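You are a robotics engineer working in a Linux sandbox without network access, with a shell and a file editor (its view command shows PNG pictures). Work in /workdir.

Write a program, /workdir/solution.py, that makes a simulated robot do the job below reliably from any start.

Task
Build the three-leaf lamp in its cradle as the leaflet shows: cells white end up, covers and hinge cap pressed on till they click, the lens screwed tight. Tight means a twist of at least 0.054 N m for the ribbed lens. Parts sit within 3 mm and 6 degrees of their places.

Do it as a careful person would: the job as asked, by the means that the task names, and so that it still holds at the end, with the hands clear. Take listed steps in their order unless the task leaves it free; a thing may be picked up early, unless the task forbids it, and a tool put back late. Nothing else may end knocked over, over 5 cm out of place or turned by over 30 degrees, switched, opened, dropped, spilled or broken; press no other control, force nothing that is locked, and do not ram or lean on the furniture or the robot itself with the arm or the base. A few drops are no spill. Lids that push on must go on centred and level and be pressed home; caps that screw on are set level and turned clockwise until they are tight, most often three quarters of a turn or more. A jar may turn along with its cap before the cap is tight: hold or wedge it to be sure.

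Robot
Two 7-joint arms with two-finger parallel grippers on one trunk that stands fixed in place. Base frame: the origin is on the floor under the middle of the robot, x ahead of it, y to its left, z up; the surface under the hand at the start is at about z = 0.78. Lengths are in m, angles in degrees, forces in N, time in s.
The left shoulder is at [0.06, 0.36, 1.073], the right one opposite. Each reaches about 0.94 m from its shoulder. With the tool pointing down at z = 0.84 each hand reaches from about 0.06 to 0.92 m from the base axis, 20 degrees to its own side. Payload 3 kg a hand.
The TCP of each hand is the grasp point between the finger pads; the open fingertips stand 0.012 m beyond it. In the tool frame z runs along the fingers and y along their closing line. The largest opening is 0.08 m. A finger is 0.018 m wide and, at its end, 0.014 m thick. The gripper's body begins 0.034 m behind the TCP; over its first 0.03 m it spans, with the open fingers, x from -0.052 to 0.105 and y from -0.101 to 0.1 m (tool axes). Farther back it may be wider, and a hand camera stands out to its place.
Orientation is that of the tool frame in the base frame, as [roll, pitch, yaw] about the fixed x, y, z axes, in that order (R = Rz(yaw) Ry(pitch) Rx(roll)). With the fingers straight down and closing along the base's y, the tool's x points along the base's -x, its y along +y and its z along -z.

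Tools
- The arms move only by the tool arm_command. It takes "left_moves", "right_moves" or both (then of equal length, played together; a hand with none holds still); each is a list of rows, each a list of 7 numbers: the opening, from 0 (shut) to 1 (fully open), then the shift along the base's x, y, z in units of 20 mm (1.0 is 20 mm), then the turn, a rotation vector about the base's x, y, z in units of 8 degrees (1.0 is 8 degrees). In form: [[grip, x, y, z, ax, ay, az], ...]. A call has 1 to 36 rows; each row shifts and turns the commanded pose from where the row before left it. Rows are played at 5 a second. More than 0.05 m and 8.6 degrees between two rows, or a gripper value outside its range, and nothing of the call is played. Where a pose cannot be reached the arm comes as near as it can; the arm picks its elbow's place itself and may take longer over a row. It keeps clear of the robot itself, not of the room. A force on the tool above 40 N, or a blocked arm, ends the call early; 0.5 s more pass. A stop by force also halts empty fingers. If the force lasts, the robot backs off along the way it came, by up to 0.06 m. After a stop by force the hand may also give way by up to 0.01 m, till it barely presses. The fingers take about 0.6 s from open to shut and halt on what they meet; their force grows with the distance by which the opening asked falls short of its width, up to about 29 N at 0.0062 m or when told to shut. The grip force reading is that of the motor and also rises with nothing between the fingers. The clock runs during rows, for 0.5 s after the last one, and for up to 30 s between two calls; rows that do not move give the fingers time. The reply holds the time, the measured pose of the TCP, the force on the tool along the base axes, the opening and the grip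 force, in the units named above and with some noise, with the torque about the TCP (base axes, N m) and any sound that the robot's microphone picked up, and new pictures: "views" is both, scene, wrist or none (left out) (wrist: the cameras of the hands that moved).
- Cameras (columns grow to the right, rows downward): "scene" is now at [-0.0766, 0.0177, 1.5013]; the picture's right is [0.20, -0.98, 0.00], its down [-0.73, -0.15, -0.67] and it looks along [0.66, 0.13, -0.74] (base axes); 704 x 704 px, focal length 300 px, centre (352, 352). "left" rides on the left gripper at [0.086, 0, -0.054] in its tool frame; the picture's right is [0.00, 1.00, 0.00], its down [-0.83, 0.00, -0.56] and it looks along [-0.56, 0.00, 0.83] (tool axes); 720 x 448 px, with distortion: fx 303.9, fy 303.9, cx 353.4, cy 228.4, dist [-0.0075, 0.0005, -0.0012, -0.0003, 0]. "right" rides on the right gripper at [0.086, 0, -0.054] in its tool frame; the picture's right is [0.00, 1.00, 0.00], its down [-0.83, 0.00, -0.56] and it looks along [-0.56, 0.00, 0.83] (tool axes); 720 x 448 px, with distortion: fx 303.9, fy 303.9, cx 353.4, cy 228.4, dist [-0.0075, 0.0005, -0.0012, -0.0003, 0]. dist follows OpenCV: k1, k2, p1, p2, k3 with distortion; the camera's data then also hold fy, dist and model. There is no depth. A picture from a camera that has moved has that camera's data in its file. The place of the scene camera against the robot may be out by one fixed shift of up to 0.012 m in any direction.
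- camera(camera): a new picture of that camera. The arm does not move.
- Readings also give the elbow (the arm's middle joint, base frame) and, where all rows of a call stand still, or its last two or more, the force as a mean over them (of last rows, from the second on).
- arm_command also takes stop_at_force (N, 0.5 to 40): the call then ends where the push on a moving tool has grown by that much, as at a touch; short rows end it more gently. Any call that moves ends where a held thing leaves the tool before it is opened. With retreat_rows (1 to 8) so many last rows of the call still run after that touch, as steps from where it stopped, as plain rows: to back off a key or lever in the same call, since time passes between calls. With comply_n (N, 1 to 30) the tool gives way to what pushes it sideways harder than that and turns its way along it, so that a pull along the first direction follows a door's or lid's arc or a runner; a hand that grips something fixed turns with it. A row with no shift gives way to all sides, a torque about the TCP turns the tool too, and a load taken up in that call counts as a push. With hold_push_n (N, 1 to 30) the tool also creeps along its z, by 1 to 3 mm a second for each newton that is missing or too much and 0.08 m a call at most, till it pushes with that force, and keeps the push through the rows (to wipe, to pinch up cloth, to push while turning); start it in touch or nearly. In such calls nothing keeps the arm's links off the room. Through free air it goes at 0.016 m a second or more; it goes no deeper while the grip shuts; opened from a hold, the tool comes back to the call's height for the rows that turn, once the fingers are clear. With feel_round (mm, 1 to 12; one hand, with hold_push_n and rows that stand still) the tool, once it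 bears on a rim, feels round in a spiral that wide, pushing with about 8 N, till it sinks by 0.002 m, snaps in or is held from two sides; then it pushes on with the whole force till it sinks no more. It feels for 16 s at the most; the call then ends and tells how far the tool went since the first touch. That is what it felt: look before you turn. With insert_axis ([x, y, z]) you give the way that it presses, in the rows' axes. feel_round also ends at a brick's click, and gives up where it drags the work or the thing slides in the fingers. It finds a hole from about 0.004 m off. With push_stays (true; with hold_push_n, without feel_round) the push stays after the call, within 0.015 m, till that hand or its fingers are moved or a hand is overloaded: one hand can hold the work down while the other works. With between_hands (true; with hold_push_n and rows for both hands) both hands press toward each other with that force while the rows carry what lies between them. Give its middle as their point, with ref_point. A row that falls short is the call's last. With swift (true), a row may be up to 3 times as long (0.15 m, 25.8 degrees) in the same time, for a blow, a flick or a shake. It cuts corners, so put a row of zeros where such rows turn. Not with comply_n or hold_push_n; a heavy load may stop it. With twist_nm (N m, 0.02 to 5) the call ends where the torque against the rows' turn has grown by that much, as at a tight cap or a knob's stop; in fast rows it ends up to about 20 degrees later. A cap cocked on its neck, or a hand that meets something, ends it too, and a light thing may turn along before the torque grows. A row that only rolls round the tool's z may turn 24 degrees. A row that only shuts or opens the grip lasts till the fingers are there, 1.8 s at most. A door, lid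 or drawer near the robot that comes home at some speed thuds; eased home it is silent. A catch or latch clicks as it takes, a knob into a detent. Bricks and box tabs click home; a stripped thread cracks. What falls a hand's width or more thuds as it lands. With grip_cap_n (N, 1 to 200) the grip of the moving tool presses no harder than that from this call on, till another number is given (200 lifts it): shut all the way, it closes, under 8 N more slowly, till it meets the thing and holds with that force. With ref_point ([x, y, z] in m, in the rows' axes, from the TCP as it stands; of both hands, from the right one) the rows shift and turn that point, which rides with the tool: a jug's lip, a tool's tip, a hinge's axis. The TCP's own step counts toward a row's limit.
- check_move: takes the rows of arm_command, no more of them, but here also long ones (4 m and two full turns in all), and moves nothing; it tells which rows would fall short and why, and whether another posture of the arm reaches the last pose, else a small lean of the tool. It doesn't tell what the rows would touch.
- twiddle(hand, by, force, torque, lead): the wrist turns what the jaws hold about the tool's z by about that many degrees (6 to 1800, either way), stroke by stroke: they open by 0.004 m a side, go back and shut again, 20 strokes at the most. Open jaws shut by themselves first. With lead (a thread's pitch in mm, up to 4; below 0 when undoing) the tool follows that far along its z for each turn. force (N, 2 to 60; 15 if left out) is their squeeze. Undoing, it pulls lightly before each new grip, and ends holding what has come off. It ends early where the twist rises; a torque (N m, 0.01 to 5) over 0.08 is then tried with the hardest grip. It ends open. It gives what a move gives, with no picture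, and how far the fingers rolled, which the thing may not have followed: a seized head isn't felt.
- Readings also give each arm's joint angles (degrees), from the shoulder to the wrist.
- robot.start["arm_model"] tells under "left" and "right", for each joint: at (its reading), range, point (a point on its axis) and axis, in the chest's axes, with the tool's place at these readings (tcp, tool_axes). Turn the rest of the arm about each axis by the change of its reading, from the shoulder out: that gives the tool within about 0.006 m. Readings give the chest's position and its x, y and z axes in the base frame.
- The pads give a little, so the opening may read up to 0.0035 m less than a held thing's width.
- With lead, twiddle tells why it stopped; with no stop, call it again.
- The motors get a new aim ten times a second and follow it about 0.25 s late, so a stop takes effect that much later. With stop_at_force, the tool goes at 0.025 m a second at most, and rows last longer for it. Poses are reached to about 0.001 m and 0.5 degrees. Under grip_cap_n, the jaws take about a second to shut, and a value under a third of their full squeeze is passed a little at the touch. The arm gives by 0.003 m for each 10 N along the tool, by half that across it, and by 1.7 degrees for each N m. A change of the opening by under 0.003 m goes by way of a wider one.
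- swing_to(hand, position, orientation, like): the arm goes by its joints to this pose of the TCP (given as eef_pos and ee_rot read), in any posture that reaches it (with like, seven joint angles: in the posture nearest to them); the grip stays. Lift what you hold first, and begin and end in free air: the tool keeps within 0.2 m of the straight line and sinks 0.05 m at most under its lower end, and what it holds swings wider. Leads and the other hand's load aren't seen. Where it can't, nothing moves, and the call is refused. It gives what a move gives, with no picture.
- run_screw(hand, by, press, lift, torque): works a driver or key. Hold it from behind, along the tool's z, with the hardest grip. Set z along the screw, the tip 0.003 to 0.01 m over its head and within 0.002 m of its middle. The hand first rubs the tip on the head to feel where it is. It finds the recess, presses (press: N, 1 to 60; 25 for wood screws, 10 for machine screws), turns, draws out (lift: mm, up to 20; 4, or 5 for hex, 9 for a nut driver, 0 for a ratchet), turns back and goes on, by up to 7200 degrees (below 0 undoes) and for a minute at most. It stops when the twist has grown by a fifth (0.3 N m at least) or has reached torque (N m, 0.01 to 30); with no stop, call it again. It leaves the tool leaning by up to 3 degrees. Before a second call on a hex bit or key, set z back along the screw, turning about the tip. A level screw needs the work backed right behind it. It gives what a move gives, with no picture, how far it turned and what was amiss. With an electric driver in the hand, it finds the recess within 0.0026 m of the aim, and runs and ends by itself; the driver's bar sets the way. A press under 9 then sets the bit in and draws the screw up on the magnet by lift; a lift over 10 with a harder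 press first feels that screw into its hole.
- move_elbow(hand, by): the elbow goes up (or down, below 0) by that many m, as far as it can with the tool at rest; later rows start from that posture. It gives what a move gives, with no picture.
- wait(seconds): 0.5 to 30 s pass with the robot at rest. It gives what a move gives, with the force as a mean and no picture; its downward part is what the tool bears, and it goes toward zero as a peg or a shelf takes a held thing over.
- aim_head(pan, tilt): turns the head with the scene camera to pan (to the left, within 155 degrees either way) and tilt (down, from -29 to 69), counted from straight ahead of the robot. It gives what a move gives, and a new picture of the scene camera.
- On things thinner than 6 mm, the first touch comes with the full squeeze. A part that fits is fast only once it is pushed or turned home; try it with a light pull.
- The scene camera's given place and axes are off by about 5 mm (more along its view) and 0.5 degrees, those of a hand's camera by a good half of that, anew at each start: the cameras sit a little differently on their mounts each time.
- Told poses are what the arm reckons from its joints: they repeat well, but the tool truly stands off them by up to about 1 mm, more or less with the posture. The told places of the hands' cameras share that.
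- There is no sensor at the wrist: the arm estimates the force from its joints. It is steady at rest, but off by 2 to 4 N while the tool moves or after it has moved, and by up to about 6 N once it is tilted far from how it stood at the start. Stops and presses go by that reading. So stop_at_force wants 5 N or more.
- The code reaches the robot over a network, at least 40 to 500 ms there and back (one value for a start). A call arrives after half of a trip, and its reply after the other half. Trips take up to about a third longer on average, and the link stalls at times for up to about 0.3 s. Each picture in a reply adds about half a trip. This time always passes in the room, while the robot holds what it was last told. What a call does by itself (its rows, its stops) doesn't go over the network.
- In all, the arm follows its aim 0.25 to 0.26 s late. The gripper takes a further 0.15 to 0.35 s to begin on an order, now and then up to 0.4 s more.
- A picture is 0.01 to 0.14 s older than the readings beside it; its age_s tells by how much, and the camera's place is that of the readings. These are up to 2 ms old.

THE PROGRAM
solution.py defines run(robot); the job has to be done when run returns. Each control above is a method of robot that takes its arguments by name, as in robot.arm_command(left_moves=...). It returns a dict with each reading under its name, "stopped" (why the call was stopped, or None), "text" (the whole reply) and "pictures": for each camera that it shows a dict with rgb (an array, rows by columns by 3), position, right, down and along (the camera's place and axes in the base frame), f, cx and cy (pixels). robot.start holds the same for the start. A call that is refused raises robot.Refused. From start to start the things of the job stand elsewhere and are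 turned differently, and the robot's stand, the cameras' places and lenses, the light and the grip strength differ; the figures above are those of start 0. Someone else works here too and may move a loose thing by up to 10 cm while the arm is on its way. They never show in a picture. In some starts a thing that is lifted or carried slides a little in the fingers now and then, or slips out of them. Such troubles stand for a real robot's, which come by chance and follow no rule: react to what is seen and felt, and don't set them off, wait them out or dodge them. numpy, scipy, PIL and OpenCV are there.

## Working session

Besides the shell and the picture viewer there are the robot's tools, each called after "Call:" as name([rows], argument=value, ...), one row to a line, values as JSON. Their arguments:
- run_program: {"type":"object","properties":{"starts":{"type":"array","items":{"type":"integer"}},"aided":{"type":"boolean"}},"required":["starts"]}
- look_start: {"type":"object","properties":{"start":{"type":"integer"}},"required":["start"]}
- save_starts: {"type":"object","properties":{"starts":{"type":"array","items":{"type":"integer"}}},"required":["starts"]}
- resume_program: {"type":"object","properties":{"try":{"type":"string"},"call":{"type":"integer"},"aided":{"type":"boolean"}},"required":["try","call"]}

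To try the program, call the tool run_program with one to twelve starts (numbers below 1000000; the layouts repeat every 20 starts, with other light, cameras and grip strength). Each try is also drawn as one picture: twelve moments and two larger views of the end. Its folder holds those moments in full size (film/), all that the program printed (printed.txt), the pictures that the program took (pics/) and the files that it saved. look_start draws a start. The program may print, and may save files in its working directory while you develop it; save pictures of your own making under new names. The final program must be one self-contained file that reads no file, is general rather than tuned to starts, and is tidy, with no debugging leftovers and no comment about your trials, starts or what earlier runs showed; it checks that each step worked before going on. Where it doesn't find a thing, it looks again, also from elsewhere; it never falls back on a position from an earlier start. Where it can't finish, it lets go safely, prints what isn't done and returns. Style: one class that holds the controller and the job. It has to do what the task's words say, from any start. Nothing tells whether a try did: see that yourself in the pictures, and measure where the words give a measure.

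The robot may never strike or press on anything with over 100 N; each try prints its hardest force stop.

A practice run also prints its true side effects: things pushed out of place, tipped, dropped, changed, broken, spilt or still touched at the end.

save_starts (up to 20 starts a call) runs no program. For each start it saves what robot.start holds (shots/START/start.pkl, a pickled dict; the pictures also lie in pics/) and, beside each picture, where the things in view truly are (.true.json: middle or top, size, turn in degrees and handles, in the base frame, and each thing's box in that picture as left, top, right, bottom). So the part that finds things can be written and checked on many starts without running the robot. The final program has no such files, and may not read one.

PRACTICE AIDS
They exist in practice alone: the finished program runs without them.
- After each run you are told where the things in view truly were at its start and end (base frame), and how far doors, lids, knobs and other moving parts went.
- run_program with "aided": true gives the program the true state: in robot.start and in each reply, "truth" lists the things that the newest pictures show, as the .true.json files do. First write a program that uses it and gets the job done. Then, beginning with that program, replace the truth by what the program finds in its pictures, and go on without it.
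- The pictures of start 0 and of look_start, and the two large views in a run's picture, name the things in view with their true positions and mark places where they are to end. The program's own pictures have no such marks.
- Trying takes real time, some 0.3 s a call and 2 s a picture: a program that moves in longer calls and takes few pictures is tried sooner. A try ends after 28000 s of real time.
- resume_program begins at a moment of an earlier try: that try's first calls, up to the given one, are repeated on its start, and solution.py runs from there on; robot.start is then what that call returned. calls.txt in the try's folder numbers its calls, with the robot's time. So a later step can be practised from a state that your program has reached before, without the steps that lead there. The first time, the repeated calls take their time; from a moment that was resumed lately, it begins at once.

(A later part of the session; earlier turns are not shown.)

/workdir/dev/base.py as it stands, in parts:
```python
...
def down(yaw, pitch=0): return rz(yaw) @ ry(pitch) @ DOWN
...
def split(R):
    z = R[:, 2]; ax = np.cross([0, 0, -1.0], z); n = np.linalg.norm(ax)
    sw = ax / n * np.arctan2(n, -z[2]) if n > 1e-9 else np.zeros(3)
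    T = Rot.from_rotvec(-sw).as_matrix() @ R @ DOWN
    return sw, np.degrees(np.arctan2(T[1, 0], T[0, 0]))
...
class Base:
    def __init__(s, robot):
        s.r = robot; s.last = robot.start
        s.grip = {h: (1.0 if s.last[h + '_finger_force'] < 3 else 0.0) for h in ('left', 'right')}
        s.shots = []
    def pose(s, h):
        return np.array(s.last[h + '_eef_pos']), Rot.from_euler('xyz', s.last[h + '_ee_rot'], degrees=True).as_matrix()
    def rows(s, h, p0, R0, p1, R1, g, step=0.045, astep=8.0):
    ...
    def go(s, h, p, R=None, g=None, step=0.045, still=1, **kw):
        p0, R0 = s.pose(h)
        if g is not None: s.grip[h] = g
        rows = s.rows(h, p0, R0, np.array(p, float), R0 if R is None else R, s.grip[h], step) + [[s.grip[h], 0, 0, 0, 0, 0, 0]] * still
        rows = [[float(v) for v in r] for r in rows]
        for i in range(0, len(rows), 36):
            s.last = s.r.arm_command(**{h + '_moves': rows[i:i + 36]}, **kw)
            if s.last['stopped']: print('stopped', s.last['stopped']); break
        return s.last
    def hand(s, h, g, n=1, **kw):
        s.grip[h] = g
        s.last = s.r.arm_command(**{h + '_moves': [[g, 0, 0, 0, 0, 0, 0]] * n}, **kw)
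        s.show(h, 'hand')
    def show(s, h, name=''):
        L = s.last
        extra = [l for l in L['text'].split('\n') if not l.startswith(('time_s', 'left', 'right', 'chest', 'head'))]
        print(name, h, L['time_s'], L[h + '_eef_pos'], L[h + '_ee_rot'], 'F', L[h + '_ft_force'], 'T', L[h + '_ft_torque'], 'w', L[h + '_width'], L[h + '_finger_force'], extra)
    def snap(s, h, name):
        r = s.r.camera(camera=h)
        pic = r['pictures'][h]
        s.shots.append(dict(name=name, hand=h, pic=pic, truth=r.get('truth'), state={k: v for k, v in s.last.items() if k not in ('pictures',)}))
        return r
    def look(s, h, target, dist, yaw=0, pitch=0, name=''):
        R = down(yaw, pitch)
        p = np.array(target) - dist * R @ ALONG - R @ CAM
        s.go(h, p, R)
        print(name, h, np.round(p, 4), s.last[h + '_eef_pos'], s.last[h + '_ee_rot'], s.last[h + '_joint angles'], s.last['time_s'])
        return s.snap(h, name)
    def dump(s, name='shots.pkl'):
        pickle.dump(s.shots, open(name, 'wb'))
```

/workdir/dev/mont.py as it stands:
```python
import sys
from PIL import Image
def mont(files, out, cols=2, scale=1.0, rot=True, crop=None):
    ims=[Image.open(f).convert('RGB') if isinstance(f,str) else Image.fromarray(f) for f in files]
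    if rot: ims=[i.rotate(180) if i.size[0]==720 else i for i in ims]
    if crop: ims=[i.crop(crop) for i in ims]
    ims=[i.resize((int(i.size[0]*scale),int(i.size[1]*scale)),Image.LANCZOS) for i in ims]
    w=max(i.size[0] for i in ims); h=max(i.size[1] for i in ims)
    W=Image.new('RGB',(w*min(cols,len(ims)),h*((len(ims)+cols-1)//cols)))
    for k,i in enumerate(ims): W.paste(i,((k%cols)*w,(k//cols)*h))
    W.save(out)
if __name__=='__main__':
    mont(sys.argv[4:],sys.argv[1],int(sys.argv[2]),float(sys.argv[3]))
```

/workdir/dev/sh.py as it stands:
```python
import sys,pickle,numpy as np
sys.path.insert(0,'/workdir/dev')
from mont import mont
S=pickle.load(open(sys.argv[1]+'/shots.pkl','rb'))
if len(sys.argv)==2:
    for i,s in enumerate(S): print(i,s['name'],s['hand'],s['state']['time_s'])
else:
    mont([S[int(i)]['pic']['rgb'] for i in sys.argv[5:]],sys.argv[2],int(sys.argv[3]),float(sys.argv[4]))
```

View /workdir/v/a.png

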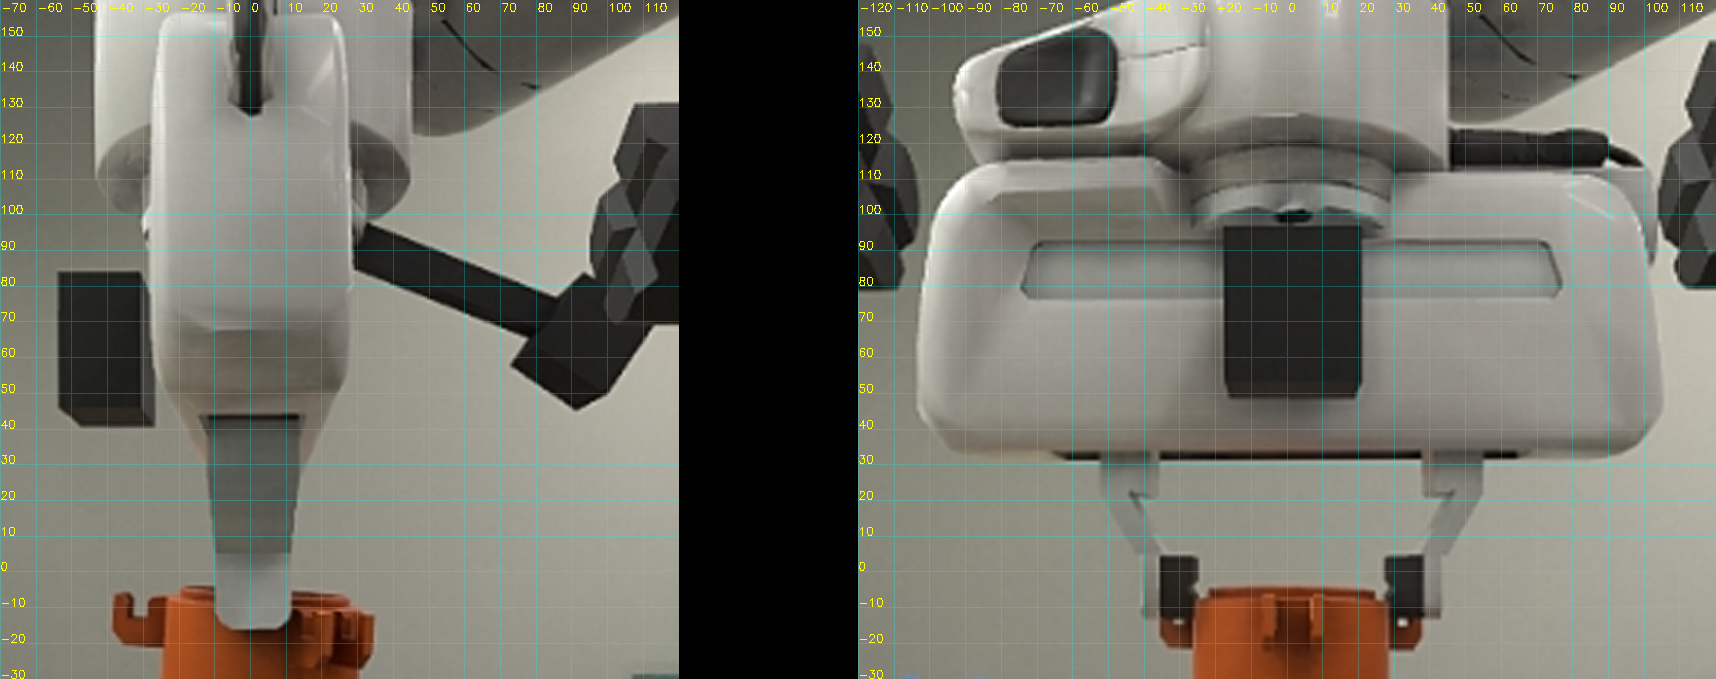

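View /workdir/v/b.png

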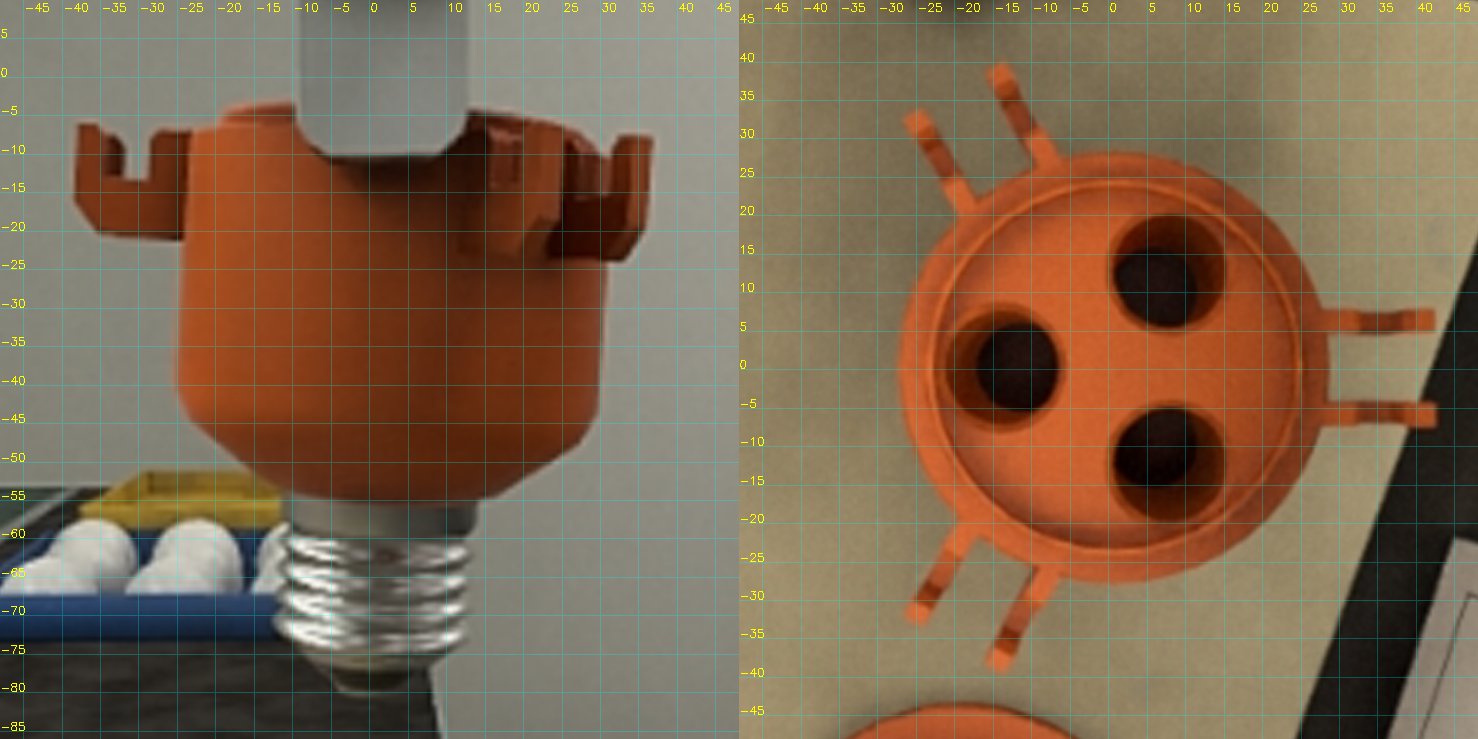

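```bash
cd /workdir && cat > dev/e1.py <<'EOF'

def u(a): return np.array([np.cos(np.radians(a)), np.sin(np.radians(a)), 0])
def Z(z): return np.array([0, 0, z])
def tr(r, n):
    print('   ', [(t['centre'], t['yaw'], t['tilt'], t['foot_top_z']) for t in r['truth'] if n in t['name']])
def pick(b, h, p, yaw, g, name, R=None):
    p = np.array(p); R = down(yaw) if R is None else R
    b.go(h, [p[0], p[1], 0.95], R, g=g)
    b.go(h, p - 0.03 * R[:, 2])
    b.go(h, p, stop_at_force=10); b.show(h, 'at ' + name)
    b.hand(h, 0)
    b.go(h, [p[0], p[1], 0.96]); b.show(h, 'lifted')
    tr(b.snap(h, 'held ' + name), name)
def put(b, h, p, yaw, g, name, up=0.03, f=10):
    p = np.array(p)
    b.go(h, [p[0], p[1], 0.96], down(yaw))
    b.go(h, p + Z(up), still=2); b.show(h, 'over')
    tr(b.snap(h, 'over ' + name), name)
    b.go(h, p, stop_at_force=f); b.show(h, 'put')
    b.hand(h, g)
    b.go(h, p + Z(0.05)); b.show(h, 'off')
    tr(b.snap(h, 'done ' + name), name)
    b.go(h, [p[0], p[1], 0.96])
def run(robot):
    b = Base(robot)
    C = np.array([0.6, 0.0, 0])
    b.go('right', [0.45, -0.40, 1.10])
    H = np.array([0.683, 0.208, 0])
    pick(b, 'left', H + 0.0035 * u(20) + Z(0.860), 20, 0.9, 'hub')
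    put(b, 'left', C + 0.0035 * u(0) + Z(0.863), 0, 0.8, 'hub', 0.04)
    for y, a, yaw in ((0.155, 60, 60), (0.2, 300, -60), (0.245, 180, 0)):
        pick(b, 'left', [0.553, y, 0.838], 0, 0.4, 'cell')
        put(b, 'left', C + 0.014 * u(a) + Z(0.883), yaw, 0.3, 'cell', 0.045)
    # leaf: yaw points from the pin to the far end
    for c, yaw, a, ty, flip in (([0.625, 0.315, 0.788], 90, 0, -90, 180), ([0.515, 0.325, 0.788], 106, 120, -74, 180), ([0.814, 0.386, 0.780], -126, 240, 54, 180)):
        pick(b, 'left', np.array(c) + Z(0.0145) + 0.005 * u(yaw), ty, 0.7, 'leaf')
        put(b, 'left', C + 0.0835 * u(a) + Z(0.856 + 0.0145 - 0.003), a + flip, 0.62, 'leaf', 0.025)
    b.look('left', C + Z(0.86), 0.2, 0, 25, 'all')
    b.look('left', C + Z(0.86), 0.2, -60, 0, 'all')
    b.dump()
EOF
cat dev/base.py dev/e1.py > solution.py
```

```text
(no output)
```

Call:
run_program(starts=[12], aided=true)

```text
start 12: the program ran to its end; ended at 136 s after 103 calls; force stops 0; side effects: none; picture: runs/005_start12/film.png
truly, at the start (base frame, m): orange hub middle [0.689, 0.21, 0.825], turned -70.0 degrees; purple cell middle [0.553, 0.245, 0.813], turned -90.0 degrees; grey leaf middle [0.515, 0.325, 0.794], turned 106.0 degrees; light strip middle [0.547, -0.205, 0.8], turned -90.0 degrees; purple cell middle [0.553, 0.2, 0.813], turned -90.0 degrees; grey leaf middle [0.625, 0.315, 0.794], turned 90.0 degrees; light strip middle [0.625, -0.205, 0.8], turned -90.0 degrees; purple cell middle [0.553, 0.155, 0.813], turned -90.0 degrees; grey leaf middle [0.814, 0.386, 0.787], turned -126.0 degrees; light strip middle [0.703, -0.205, 0.8], turned -90.0 degrees; opal cover middle [0.522, -0.395, 0.79], turned 178.0 degrees; opal cover middle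 [0.626, -0.288, 0.794], turned -179.0 degrees; opal cover middle [0.626, -0.403, 0.792], turned 119.0 degrees; orange hinge cap middle [0.693, 0.096, 0.801], turned -90.0 degrees; ribbed lens middle [0.799, -0.317, 0.793], turned -98.0 degrees; lamp cradle middle [0.622, 0.0, 0.825], turned -90.0 degrees
truly, at the end (base frame, m): orange hub middle [0.608, 0.0, 0.834], turned -90.0 degrees; purple cell middle [0.586, 0.0, 0.857], turned -90.0 degrees; grey leaf middle [0.56, 0.07, 0.867], turned 120.0 degrees; light strip middle [0.547, -0.205, 0.8], turned -90.0 degrees; purple cell middle [0.608, -0.013, 0.857], turned -146.0 degrees; grey leaf middle [0.68, 0.0, 0.863], turned 0.0 degrees; light strip middle [0.625, -0.205, 0.8], turned -90.0 degrees; purple cell middle [0.608, 0.012, 0.857], turned -30.0 degrees; grey leaf middle [0.56, -0.069, 0.863], turned -120.0 degrees; light strip middle [0.703, -0.205, 0.8], turned -90.0 degrees; opal cover middle [0.522, -0.395, 0.79], turned 178.0 degrees; opal cover middle [0.626, -0.288, 0.794], turned -179.0 degrees; opal cover middle [0.626, -0.403, 0.792], turned 119.0 degrees; orange hinge cap middle [0.693, 0.096, 0.801], turned -90.0 degrees; ribbed lens middle [0.799, -0.317, 0.793], turned -98.0 degrees; lamp cradle middle [0.622, 0.0, 0.825], turned -90.0 degrees
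001, 0.866], 1.0, 4, [0.856, 0.876]), ([0.814, 0.386, 0.787], -126.0, 0, [0.78, 0.793])]
stopped stopped in row 2 (left hand): the force on the tool changed by as much as was asked; the commanded pose now lies on the row's line, as far along as the tool got
put left 106.0 [0.5584, 0.0737, 0.876] [-180.0, 0.6, 119.8] F [0.7, -4.1, 0.1] T [0.41, 0.27, 0.14] w 0.0392 29.9 ["stopped in row 2 (left hand): the force on the tool changed by as much as was asked; the commanded pose now lies on the row's line, as far along as the tool got"]
hand left 107.2 [0.5584, 0.0736, 0.8759] [-180.0, 0.6, 119.8] F [1.4, -4.8, -1.6] T [0.49, 0.31, 0.12] w 0.0492 0.0 []
off left 108.2 [0.559, 0.0719, 0.9172] [180.0, 0.6, 119.9] F [-0.3, -1.5, -2.9] T [0.17, 0.16, 0.01] w 0.0492 0.1 []
    [([0.56, 0.069, 0.867], 120.0, 5, [0.856, 0.877]), ([0.684, 0.0, 0.868], -1.0, 7, [0.855, 0.88]), ([0.814, 0.386, 0.787], -126.0, 0, [0.78, 0.793])]
at leaf left 116.4 [0.8114, 0.3825, 0.7947] [-179.9, -0.1, -126.0] F [1.1, -1.8, -1.7] T [0.18, 0.16, -0.06] w 0.0562 0.0 []
hand left 118.0 [0.8114, 0.3825, 0.7947] [-179.9, -0.1, -126.0] F [1.0, -2.5, -1.9] T [0.24, 0.1, -0.03] w 0.0392 30.0 []
lifted left 119.6 [0.8111, 0.382, 0.9609] [-179.9, -0.1, -126.0] F [0.3, -1.8, -1.0] T [0.28, 0.13, -0.05] w 0.0392 30.2 []
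    [([0.56, 0.069, 0.867], 120.0, 5, [0.856, 0.877]), ([0.684, 0.0, 0.868], -1.0, 7, [0.855, 0.88]), ([0.814, 0.385, 0.952], -126.0, 0, [0.946, 0.959])]
over left 124.3 [0.5584, -0.0721, 0.8925] [-179.8, -0.3, -120.2] F [1.2, -3.2, -1.9] T [0.39, 0.19, -0.04] w 0.0392 29.6 []
    [([0.56, 0.069, 0.867], 120.0, 5, [0.856, 0.877]), ([0.684, 0.0, 0.868], -1.0, 7, [0.855, 0.88]), ([0.56, -0.068, 0.885], -120.0, 0, [0.878, 0.891])]
put left 126.1 [0.5582, -0.0729, 0.8709] [-179.8, -0.2, -120.2] F [-1.2, -1.7, 5.5] T [0.17, 0.06, 0.09] w 0.0392 30.4 []
hand left 127.7 [0.5582, -0.0729, 0.8709] [-179.9, -0.3, -120.2] F [0.0, -1.4, -1.9] T [0.07, 0.01, 0.08] w 0.0496 0.0 []
off left 128.9 [0.5578, -0.0716, 0.9149] [-179.9, -0.3, -120.2] F [0.9, -3.2, -0.8] T [0.37, 0.23, 0.08] w 0.0496 0.0 []
    [([0.56, 0.07, 0.867], 120.0, 6, [0.856, 0.879]), ([0.68, 0.0, 0.863], 0.0, 0, [0.857, 0.87]), ([0.56, -0.069, 0.863], -120.0, 0, [0.857, 0.87])]
all left [0.6229 0.     0.9721] [0.6233, 0.0002, 0.972] [179.9, -24.8, -179.8] [17.4, 43.3, 17.5, 68.9, 1.2, 90.4, 32.6] 132.9
all left [0.5867 0.0231 0.9713] [0.5862, 0.0225, 0.9711] [179.7, -0.1, 120.0] [9.3, 21.0, 25.4, 107.9, -11.4, 53.5, -19.9] 135.6
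```

```bash
cd /workdir && grep -v '^stopped' runs/005_start12/printed.txt | sed 's/; the commanded pose now.*//; s/the force on the tool changed by as much as was asked/F/' | cut -c1-210 | awk 'NR<=24 || (NR>=41 && NR<=60)'; python3 dev/sh.py runs/005_start12 v/a.png 2 1.0 1 2 10 11 13 14 21 22
```

```text
at hub left 6.1 [0.6868, 0.2099, 0.8606] [179.9, -0.2, -159.8] F [1.6, -3.1, -0.7] T [0.45, 0.16, -0.02] w 0.0722 0.2 []
hand left 7.8 [0.6867, 0.2099, 0.8607] [180.0, 0.2, -159.8] F [1.8, -0.8, -3.0] T [0.21, 0.12, 0.1] w 0.0548 30.0 []
lifted left 9.1 [0.6863, 0.2089, 0.9595] [180.0, 0.0, -159.8] F [-0.3, -2.2, -2.2] T [0.31, 0.05, -0.04] w 0.0548 30.4 []
    [([0.689, 0.209, 0.925], -70.0, 0, [0.887, 0.963])]
over left 12.4 [0.6038, 0.0004, 0.9027] [-179.8, 0.1, 179.9] F [0.3, -2.9, -1.5] T [0.32, -0.18, 0.15] w 0.0548 29.7 []
    [([0.606, 0.0, 0.868], -90.0, 1, [0.83, 0.906])]
put left 14.8 [0.6042, 0.0006, 0.8686] [-179.9, 0.1, 179.9] F [1.7, -1.6, 0.5] T [0.2, 0.06, 0.12] w 0.0548 29.6 ["stopped in row 2 (left hand): F
hand left 16.0 [0.6041, 0.0006, 0.8686] [-179.8, 0.1, 179.9] F [2.0, -1.5, -0.2] T [0.11, 0.21, 0.11] w 0.0636 0.1 []
off left 17.0 [0.6036, -0.0004, 0.9127] [-179.8, 0.2, 179.9] F [0.6, -2.0, -0.6] T [0.26, 0.06, 0.02] w 0.0636 0.1 []
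    [([0.607, 0.0, 0.833], -90.0, 0, [0.796, 0.871])]
at cell left 23.1 [0.5536, 0.1554, 0.8437] [179.9, 0.2, 179.9] F [0.8, -1.0, -0.3] T [0.4, 0.16, 0.07] w 0.0314 0.1 ["stopped in row 2 (left hand): F
hand left 24.2 [0.5535, 0.1553, 0.8438] [179.9, 0.2, 179.9] F [0.6, -2.5, -0.6] T [0.39, 0.09, 0.05] w 0.0129 30.1 []
lifted left 25.6 [0.5535, 0.1549, 0.9603] [179.9, 0.2, -180.0] F [-1.0, -1.6, 0.4] T [0.36, 0.07, 0.08] w 0.0129 29.6 []
    [([0.553, 0.245, 0.813], -90.0, 0, [0.788, 0.838]), ([0.553, 0.2, 0.813], -90.0, 0, [0.788, 0.838]), ([0.553, 0.155, 0.93], -90.0, 1, [0.904, 0.955])]
over left 29.4 [0.607, 0.0119, 0.9286] [-179.9, 0.1, -120.0] F [-1.7, -2.4, -0.3] T [0.3, -0.08, 0.14] w 0.0129 30.3 []
    [([0.553, 0.245, 0.813], -90.0, 0, [0.788, 0.838]), ([0.553, 0.2, 0.813], -90.0, 0, [0.788, 0.838]), ([0.607, 0.011, 0.898], -30.0, 1, [0.873, 0.923])]
put left 32.1 [0.6083, 0.0119, 0.8874] [-179.6, 0.1, -120.0] F [-0.7, 1.2, 7.3] T [0.06, 0.04, 0.11] w 0.0129 30.3 []
hand left 34.2 [0.6083, 0.0119, 0.8876] [-179.6, 0.1, -120.0] F [0.4, -1.0, -0.9] T [0.11, 0.08, 0.06] w 0.0237 0.3 []
off left 35.4 [0.6054, 0.0123, 0.9274] [-179.9, -0.1, -120.0] F [0.3, -3.1, -0.6] T [0.33, 0.0, -0.04] w 0.0237 0.1 []
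    [([0.553, 0.245, 0.813], -90.0, 0, [0.788, 0.838]), ([0.553, 0.2, 0.813], -90.0, 0, [0.788, 0.838]), ([0.61, 0.013, 0.857], -30.0, 2, [0.831, 0.882])]
at cell left 41.9 [0.5523, 0.1999, 0.838] [179.9, 0.2, -179.9] F [0.4, -2.5, -0.9] T [0.42, 0.15, 0.1] w 0.0318 0.1 []
hand left 43.1 [0.5524, 0.1999, 0.8381] [179.9, 0.2, -179.9] F [0.5, -2.8, -0.7] T [0.39, 0.17, 0.12] w 0.0129 30.2 []
lifted left 44.5 [0.5534, 0.1996, 0.9593] [179.9, 0.1, -179.9] F [2.3, -1.5, -3.2] T [0.32, 0.28, 0.11] w 0.0129 30.1 []
    [([0.553, 0.245, 0.813], -90.0, 0, [0.788, 0.838]), ([0.554, 0.199, 0.935], -90.0, 0, [0.909, 0.96]), ([0.61, 0.013, 0.857], -30.0, 2, [0.831, 0.882])]
at leaf left 77.6 [0.6253, 0.3196, 0.8027] [179.9, 0.1, 90.0] F [-1.4, -2.4, -1.6] T [0.4, -0.16, 0.09] w 0.0562 0.1 []
hand left 79.1 [0.6253, 0.3197, 0.8027] [179.9, 0.1, 90.0] F [-1.8, -1.0, -0.7] T [0.27, -0.19, 0.12] w 0.0392 30.2 []
lifted left 80.7 [0.6249, 0.3202, 0.9599] [179.9, 0.1, 90.1] F [-0.3, -1.8, -2.1] T [0.25, 0.04, 0.05] w 0.0392 30.0 []
    [([0.515, 0.325, 0.794], 106.0, 0, [0.788, 0.801]), ([0.625, 0.316, 0.951], 90.0, 0, [0.945, 0.958]), ([0.814, 0.386, 0.787], -126.0, 0, [0.78, 0.793])]
over left 85.3 [0.6836, -0.0003, 0.8925] [180.0, -0.3, 0.0] F [1.1, -1.2, -2.2] T [0.22, 0.21, 0.1] w 0.0392 29.8 []
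    [([0.515, 0.325, 0.794], 106.0, 0, [0.788, 0.801]), ([0.679, -0.001, 0.884], 0.0, 0, [0.877, 0.891]), ([0.814, 0.386, 0.787], -126.0, 0, [0.78, 0.793])]
put left 87.3 [0.6855, -0.0006, 0.8741] [179.8, -0.2, 0.2] F [0.2, -2.2, 1.0] T [0.39, 0.05, 0.11] w 0.0392 30.1 ["stopped in row 2 (left hand): F
hand left 88.5 [0.6854, -0.0006, 0.874] [179.8, -0.2, 0.2] F [-0.6, -1.6, -0.2] T [0.31, 0.03, 0.06] w 0.0496 0.2 []
off left 89.5 [0.6837, -0.0001, 0.9179] [179.7, -0.2, 0.2] F [0.1, -2.7, -0.5] T [0.39, 0.08, -0.03] w 0.0496 0.0 []
    [([0.515, 0.325, 0.794], 106.0, 0, [0.788, 0.801]), ([0.682, -0.001, 0.866], 1.0, 4, [0.856, 0.876]), ([0.814, 0.386, 0.787], -126.0, 0, [0.78, 0.793])]
at leaf left 97.5 [0.5133, 0.3297, 0.8023] [179.9, -0.1, 105.8] F [0.8, -2.3, -0.1] T [0.45, 0.23, 0.09] w 0.0562 0.0 []
hand left 99.1 [0.5133, 0.3298, 0.8023] [179.9, -0.1, 105.8] F [-0.4, -1.7, 1.0] T [0.38, 0.09, 0.08] w 0.0392 29.8 []
lifted left 100.7 [0.5142, 0.3304, 0.9607] [179.9, -0.1, 105.9] F [-2.4, -2.6, -1.0] T [0.33, -0.23, 0.01] w 0.0392 29.9 []
    [([0.515, 0.325, 0.953], 106.0, 0, [0.946, 0.959]), ([0.682, -0.001, 0.866], 1.0, 4, [0.856, 0.876]), ([0.814, 0.386, 0.787], -126.0, 0, [0.78, 0.793])]
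over left 104.2 [0.5588, 0.0728, 0.893] [-179.9, 0.0, 119.9] F [0.5, -2.3, -0.7] T [0.26, 0.07, -0.01] w 0.0392 29.3 []
    [([0.561, 0.068, 0.883], 120.0, 0, [0.876, 0.89]), ([0.682, -0.001, 0.866], 1.0, 4, [0.856, 0.876]), ([0.814, 0.386, 0.787], -126.0, 0, [0.78, 0.793])]
put left 106.0 [0.5584, 0.0737, 0.876] [-180.0, 0.6, 119.8] F [0.7, -4.1, 0.1] T [0.41, 0.27, 0.14] w 0.0392 29.9 ["stopped in row 2 (left hand): F
hand left 107.2 [0.5584, 0.0736, 0.8759] [-180.0, 0.6, 119.8] F [1.4, -4.8, -1.6] T [0.49, 0.31, 0.12] w 0.0492 0.0 []
off left 108.2 [0.559, 0.0719, 0.9172] [180.0, 0.6, 119.9] F [-0.3, -1.5, -2.9] T [0.17, 0.16, 0.01] w 0.0492 0.1 []
    [([0.56, 0.069, 0.867], 120.0, 5, [0.856, 0.877]), ([0.684, 0.0, 0.868], -1.0, 7, [0.855, 0.88]), ([0.814, 0.386, 0.787], -126.0, 0, [0.78, 0.793])]
```

View /workdir/v/a.png

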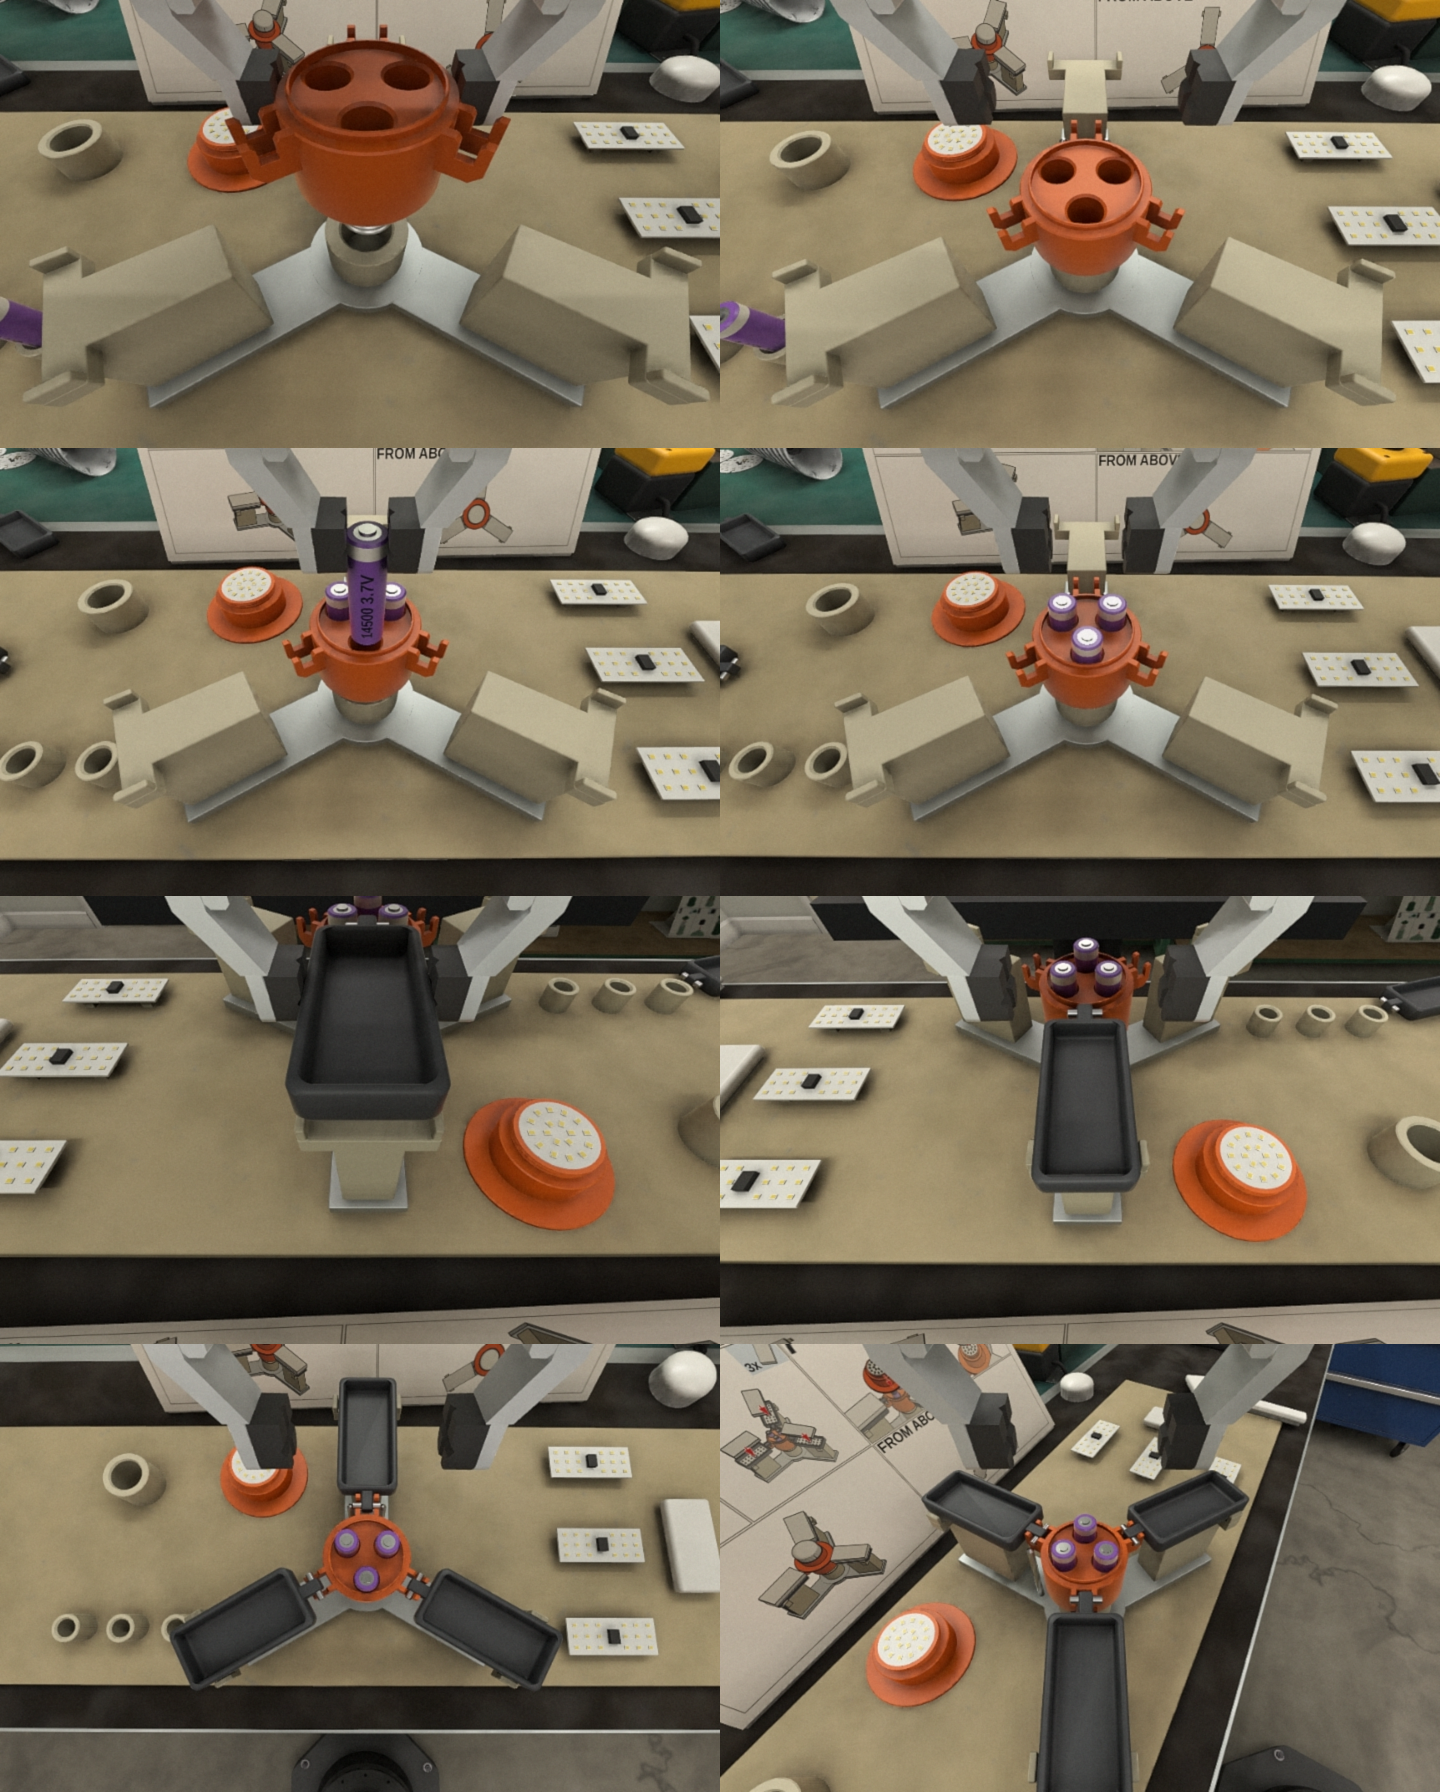

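```bash
cd /workdir && cat > dev/e0.py <<'EOF'

def u(a): return np.array([np.cos(np.radians(a)), np.sin(np.radians(a)), 0])
def Z(z): return np.array([0, 0, z])
def tr(r, n):
    print('   ', [(t['centre'], t['yaw'], t['tilt'], t['foot_top_z']) for t in r['truth'] if n in t['name']])
EOF
cat > dev/e1.py <<'EOF'
def run(robot):
    b = Base(robot)
    h = 'left'
    cmd, R = b.pose(h)
    def mv(d, n, still, **kw):
        nonlocal cmd
        d = np.array(d) / 1000
        rows = [[1, *(float(v) for v in d / n / 0.02), 0, 0, 0]] * n + [[1, 0, 0, 0, 0, 0, 0]] * still
        b.last = robot.arm_command(left_moves=rows, **kw); cmd = cmd + d
        p, R1 = b.pose(h)
        print(d * 1000, n, still, kw, 'err', np.round((p - cmd) * 1000, 1), np.round(Rot.from_matrix(R1 @ R.T).as_rotvec(degrees=True), 2), b.last[h + '_ft_force'], b.last['time_s'])
    mv([100, -250, -100], 8, 0)
    for k in range(3): mv([0, 0, 0], 1, 0)
    mv([0, 0, 0], 5, 5)
    mv([0, 0, -30], 1, 0); mv([0, 0, 0], 1, 0)
    mv([0, 0, 30], 1, 0); mv([0, 0, 0], 1, 0)
    for k in range(3): mv([0, 0, -10], 2, 0, stop_at_force=10)
    for k in range(4): mv([0.5, 0, 0], 1, 0)
    for k in range(4): mv([-0.5, 0, 0], 1, 0)
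    for k in range(3): mv([0, 0.5, 0], 1, 0)
    for k in range(3): mv([0, -0.5, 0], 1, 0)
    mv([0, 0, -5], 2, 0)
    mv([0, 0, -5], 2, 0)
    mv([-50, 0, 0], 2, 0); mv([0, 0, -10], 2, 0)
    mv([50, 0, 0], 2, 0); mv([0, 0, -10], 2, 0)
    mv([0, 50, 0], 2, 0); mv([0, 0, -10], 2, 0)
    mv([0, -50, 0], 2, 0); mv([0, 0, -10], 2, 0)
    r = robot.check_move(left_moves=[[1, 20, 0, 0, 0, 0, 0]]); print(r)
EOF
cat dev/base.py dev/e0.py dev/e1.py > solution.py
```

```text
(no output)
```

Call:
run_program(starts=[12])

```text
start 12: the program ran to its end; ended at 34 s after 37 calls; force stops 0; side effects: none; picture: runs/006_start12/film.png
truly, at the start (base frame, m): orange hub middle [0.689, 0.21, 0.825], turned -70.0 degrees; purple cell middle [0.553, 0.245, 0.813], turned -90.0 degrees; grey leaf middle [0.515, 0.325, 0.794], turned 106.0 degrees; light strip middle [0.547, -0.205, 0.8], turned -90.0 degrees; purple cell middle [0.553, 0.2, 0.813], turned -90.0 degrees; grey leaf middle [0.625, 0.315, 0.794], turned 90.0 degrees; light strip middle [0.625, -0.205, 0.8], turned -90.0 degrees; purple cell middle [0.553, 0.155, 0.813], turned -90.0 degrees; grey leaf middle [0.814, 0.386, 0.787], turned -126.0 degrees; light strip middle [0.703, -0.205, 0.8], turned -90.0 degrees; opal cover middle [0.522, -0.395, 0.79], turned 178.0 degrees; opal cover middle [0.626, -0.288, 0.794], turned -179.0 degrees; opal cover middle [0.626, -0.403, 0.792], turned 119.0 degrees; orange hinge cap middle [0.693, 0.096, 0.801], turned -90.0 degrees; ribbed lens middle [0.799, -0.317, 0.793], turned -98.0 degrees; lamp cradle middle [0.622, 0.0, 0.825], turned -90.0 degrees
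truly, at the end (base frame, m): orange hub middle [0.689, 0.21, 0.825], turned -70.0 degrees; purple cell middle [0.553, 0.245, 0.813], turned -90.0 degrees; grey leaf middle [0.515, 0.325, 0.794], turned 106.0 degrees; light strip middle [0.547, -0.205, 0.8], turned -90.0 degrees; purple cell middle [0.553, 0.2, 0.813], turned -90.0 degrees; grey leaf middle [0.625, 0.315, 0.794], turned 90.0 degrees; light strip middle [0.625, -0.205, 0.8], turned -90.0 degrees; purple cell middle [0.553, 0.155, 0.813], turned -90.0 degrees; grey leaf middle [0.814, 0.386, 0.787], turned -126.0 degrees; light strip middle [0.703, -0.205, 0.8], turned -90.0 degrees; opal cover middle [0.522, -0.395, 0.79], turned 178.0 degrees; opal cover middle [0.626, -0.288, 0.794], turned -179.0 degrees; opal cover middle [0.626, -0.403, 0.792], turned 119.0 degrees; orange hinge cap middle [0.693, 0.096, 0.801], turned -90.0 degrees; ribbed lens middle [0.799, -0.317, 0.793], turned -98.0 degrees; lamp leaflet middle [0.865, -0.007, 0.913], turned -88.0 degrees
0.] 2 0 {'stop_at_force': 10} err [-14.5  35.1  13.7] [ 0.  -0.   0.1] [0.0, -1.2, -2.5] 12.5
[  0.   0. -10.] 2 0 {'stop_at_force': 10} err [-14.5  35.1  12.7] [-0.   0.1 -0. ] [0.6, -0.9, -1.2] 13.4
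[0.5 0.  0. ] 1 0 {} err [-14.4  34.6  13.1] [0. 0. 0.] [0.2, -2.7, 1.9] 14.2
[0.5 0.  0. ] 1 0 {} err [-14.7  34.7  12.9] [0. 0. 0.] [1.0, -2.7, 0.8] 15.0
[0.5 0.  0. ] 1 0 {} err [-14.1  34.5  12.8] [0. 0. 0.] [3.1, -3.0, 0.3] 15.8
[0.5 0.  0. ] 1 0 {} err [-14.7  34.6  12.8] [0. 0. 0.] [3.0, -2.4, -0.1] 16.5
[-0.5  0.   0. ] 1 0 {} err [-14.2  34.6  12.8] [0. 0. 0.] [3.1, -2.0, -0.2] 17.3
[-0.5  0.   0. ] 1 0 {} err [-13.7  34.6  12.8] [0. 0. 0.] [3.0, -1.8, -0.5] 18.1
[-0.5  0.   0. ] 1 0 {} err [-14.2  34.7  13. ] [0. 0. 0.] [-0.1, -2.0, -0.5] 18.8
[-0.5  0.   0. ] 1 0 {} err [-13.7  34.6  12.8] [0. 0. 0.] [0.0, -1.2, -0.3] 19.6
[0.  0.5 0. ] 1 0 {} err [-13.7  34.1  12.8] [0. 0. 0.] [0.3, -1.4, -0.6] 20.4
[0.  0.5 0. ] 1 0 {} err [-14.6  34.7  12.7] [-0.   0.1 -0. ] [0.8, -2.8, -1.9] 21.4
[0.  0.5 0. ] 1 0 {} err [-14.5  34.4  13.5] [0. 0. 0.] [0.0, -2.1, -1.5] 22.1
[ 0.  -0.5  0. ] 1 0 {} err [-14.5  34.8  13.5] [0. 0. 0.] [0.2, -2.3, -1.1] 22.9
[ 0.  -0.5  0. ] 1 0 {} err [-14.5  35.4  13.5] [0. 0. 0.] [0.1, -2.1, -1.4] 23.6
[ 0.  -0.5  0. ] 1 0 {} err [-14.5  34.9  13.5] [0. 0. 0.] [-1.2, -1.5, 0.3] 24.4
[ 0.  0. -5.] 2 0 {} err [-14.3  34.8  13.6] [0. 0. 0.] [0.4, -2.5, 1.1] 25.4
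[ 0.  0. -5.] 2 0 {} err [-14.6  34.7  12.8] [0. 0. 0.] [-0.9, -4.2, -1.2] 26.4
[-50.   0.   0.] 2 0 {} err [-14.3  34.8  13. ] [ 0.  -0.1 -0. ] [0.3, -2.8, -1.9] 27.4
[  0.   0. -10.] 2 0 {} err [-14.2  34.4  13.1] [0. 0. 0.] [0.9, -2.3, -1.3] 28.3
[50.  0.  0.] 2 0 {} err [-14.3  34.3  14.9] [-0.1 -0.  -0. ] [-1.3, -3.3, 1.2] 29.3
[  0.   0. -10.] 2 0 {} err [-14.3  34.8  13.4] [0. 0. 0.] [0.0, -2.2, -0.7] 30.3
[ 0. 50.  0.] 2 0 {} err [-15.1  35.1  13.9] [0. 0. 0.] [-1.0, -1.9, -3.0] 31.4
[  0.   0. -10.] 2 0 {} err [-14.3  34.7  13.5] [0. 0. 0.] [1.3, 0.0, -0.7] 32.4
[  0. -50.   0.] 2 0 {} err [-13.9  35.7  13.4] [0.1 0.  0.1] [1.1, -2.6, -2.4] 33.3
[  0.   0. -10.] 2 0 {} err [-14.2  34.4  13.5] [0. 0. 0.] [0.4, -2.3, 0.7] 34.3
{'stopped': None, 'text': 'left hand would fall short: row 1 (row 1: the arm is stretched; short by 0.388 m and 0.0 degrees; no clear posture reaches the last pose from here)', 'left hand would fall short': 'row 1 (row 1: the arm is stretched; short by 0.388 m and 0.0 degrees; no clear posture reaches the last pose from here)', 'pictures': {}}
```

```bash
cd /workdir && head -24 runs/006_start12/printed.txt
```

```text
[ 100. -250. -100.] 8 0 {} err [-14.5  34.4  13.6] [0. 0. 0.] [0.1, -2.2, -1.6] 2.2
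[0. 0. 0.] 1 0 {} err [-14.4  34.7  13.4] [-0.   0.1 -0. ] [-0.3, -1.6, -1.7] 3.0
[0. 0. 0.] 1 0 {} err [-14.4  34.7  13.4] [-0.   0.1 -0. ] [-0.2, -1.5, -1.8] 3.7
[0. 0. 0.] 1 0 {} err [-14.4  34.7  13.4] [-0.   0.1 -0. ] [0.2, -1.3, -1.9] 4.5
[0. 0. 0.] 5 5 {} err [-14.4  34.7  13.4] [-0.   0.1 -0. ] [0.8, -1.3, -1.7] 7.1
[  0.   0. -30.] 1 0 {} err [-14.4  34.8  13.4] [ 0.  -0.   0.1] [0.3, -3.1, -0.6] 8.0
[0. 0. 0.] 1 0 {} err [-14.4  34.9  13.4] [0. 0. 0.] [1.9, -2.2, -0.8] 8.8
[ 0.  0. 30.] 1 0 {} err [-14.2  34.5  12.9] [0. 0. 0.] [-0.7, -0.4, 1.7] 9.7
[0. 0. 0.] 1 0 {} err [-14.1  34.8  12.9] [0. 0. 0.] [-0.9, -1.7, 0.7] 10.5
[  0.   0. -10.] 2 0 {'stop_at_force': 10} err [-14.4  35.1  12.9] [0.1 0.1 0.1] [0.0, -2.0, -0.1] 11.5
[  0.   0. -10.] 2 0 {'stop_at_force': 10} err [-14.5  35.1  13.7] [ 0.  -0.   0.1] [0.0, -1.2, -2.5] 12.5
[  0.   0. -10.] 2 0 {'stop_at_force': 10} err [-14.5  35.1  12.7] [-0.   0.1 -0. ] [0.6, -0.9, -1.2] 13.4
[0.5 0.  0. ] 1 0 {} err [-14.4  34.6  13.1] [0. 0. 0.] [0.2, -2.7, 1.9] 14.2
[0.5 0.  0. ] 1 0 {} err [-14.7  34.7  12.9] [0. 0. 0.] [1.0, -2.7, 0.8] 15.0
[0.5 0.  0. ] 1 0 {} err [-14.1  34.5  12.8] [0. 0. 0.] [3.1, -3.0, 0.3] 15.8
[0.5 0.  0. ] 1 0 {} err [-14.7  34.6  12.8] [0. 0. 0.] [3.0, -2.4, -0.1] 16.5
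[-0.5  0.   0. ] 1 0 {} err [-14.2  34.6  12.8] [0. 0. 0.] [3.1, -2.0, -0.2] 17.3
[-0.5  0.   0. ] 1 0 {} err [-13.7  34.6  12.8] [0. 0. 0.] [3.0, -1.8, -0.5] 18.1
[-0.5  0.   0. ] 1 0 {} err [-14.2  34.7  13. ] [0. 0. 0.] [-0.1, -2.0, -0.5] 18.8
[-0.5  0.   0. ] 1 0 {} err [-13.7  34.6  12.8] [0. 0. 0.] [0.0, -1.2, -0.3] 19.6
[0.  0.5 0. ] 1 0 {} err [-13.7  34.1  12.8] [0. 0. 0.] [0.3, -1.4, -0.6] 20.4
[0.  0.5 0. ] 1 0 {} err [-14.6  34.7  12.7] [-0.   0.1 -0. ] [0.8, -2.8, -1.9] 21.4
[0.  0.5 0. ] 1 0 {} err [-14.5  34.4  13.5] [0. 0. 0.] [0.0, -2.1, -1.5] 22.1
[ 0.  -0.5  0. ] 1 0 {} err [-14.5  34.8  13.5] [0. 0. 0.] [0.2, -2.3, -1.1] 22.9
```

```bash
cd /workdir && python3 - <<'EOF'
s=open('dev/base.py').read()
s=s.replace("""        s.shots = []
""","""        s.shots = []
        s.cmd = {h: s.pose(h) for h in ('left', 'right')}
""")
s=s.replace("""        p0, R0 = s.pose(h)
        if g is not None""","""        p0, R0 = s.cmd[h]
        s.cmd[h] = (np.array(p, float), R0 if R is None else R)
        if g is not None""")
s=s.replace("""            if s.last['stopped']: print('stopped', s.last['stopped']); break
""","""            if s.last['stopped']: s.cmd[h] = s.pose(h); break
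        if np.linalg.norm(s.pose(h)[0] - s.cmd[h][0]) > 0.008 and not kw:
            s.show(h, 'SHORT'); s.cmd[h] = s.pose(h)
""")
s=s.replace("""        print(name, h, L['time_s']""","""        extra = [e.replace('the force on the tool changed by as much as was asked', 'F').split('; the commanded pose')[0] for e in extra]
        print(name, h[0], L['time_s']""")
s=s.replace("        print(name, h, np.round(p, 4), s.last[h + '_eef_pos'], s.last[h + '_ee_rot'], s.last[h + '_joint angles'], s.last['time_s'])\n","")
open('dev/base.py','w').write(s)
EOF
cat >> dev/e0.py <<'EOF'
def pick(b, h, p, yaw, g, name, R=None):
    p = np.array(p); R = down(yaw) if R is None else R
    b.go(h, [p[0], p[1], 0.95], R, g=g)
    b.go(h, p - 0.02 * R[:, 2])
    b.go(h, p, stop_at_force=10)
    b.hand(h, 0)
    b.go(h, [p[0], p[1], 0.95])
    tr(b.snap(h, 'held ' + name), name)
def put(b, h, p, yaw, g, name, up=0.03, f=10, rel=True):
    p = np.array(p)
    b.go(h, [p[0], p[1], 0.95], down(yaw))
    b.go(h, p + Z(up), still=2)
    b.snap(h, 'over ' + name)
    b.go(h, p, stop_at_force=f); b.show(h, 'put')
    if not rel: return
    b.hand(h, g)
    b.go(h, p + Z(0.05))
    tr(b.snap(h, 'done ' + name), name)
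    b.go(h, [p[0], p[1], 0.95])
EOF
cat > dev/e1.py <<'EOF'
def run(robot):
    b = Base(robot)
    C = np.array([0.6, 0.0, 0])
    h = 'left'
    b.go(h, C + 0.0835 * u(120) + Z(0.92), down(120), g=0.7)
    b.go(h, C + 0.0835 * u(120) + Z(0.874), stop_at_force=10)
    b.hand(h, 0); tr(b.snap(h, 'x'), 'leaf')
    b.go(h, C + 0.0842 * u(120) + Z(0.866), stop_at_force=10); b.show(h)
    b.hand(h, 0.62)
    b.go(h, C + 0.0835 * u(120) + Z(0.95)); tr(b.snap(h, 'x'), 'leaf')
    b.go(h, [0.45, 0.45, 1.05], down(0))
    h = 'right'
    for x, a, yaw in ((0.547, 240, -30), (0.625, 0, 90), (0.703, 120, 30)):
        pick(b, h, [x, -0.205, 0.8112], 0, 0.3, 'strip')
        put(b, h, C + 0.0862 * u(a) + Z(0.870), yaw, 0.2, 'strip', 0.025)
    b.look(h, C + Z(0.86), 0.2, 0, 25, 'all')
    b.dump()
EOF
cat dev/base.py dev/e0.py dev/e1.py > solution.py
```

```text
(no output)
```

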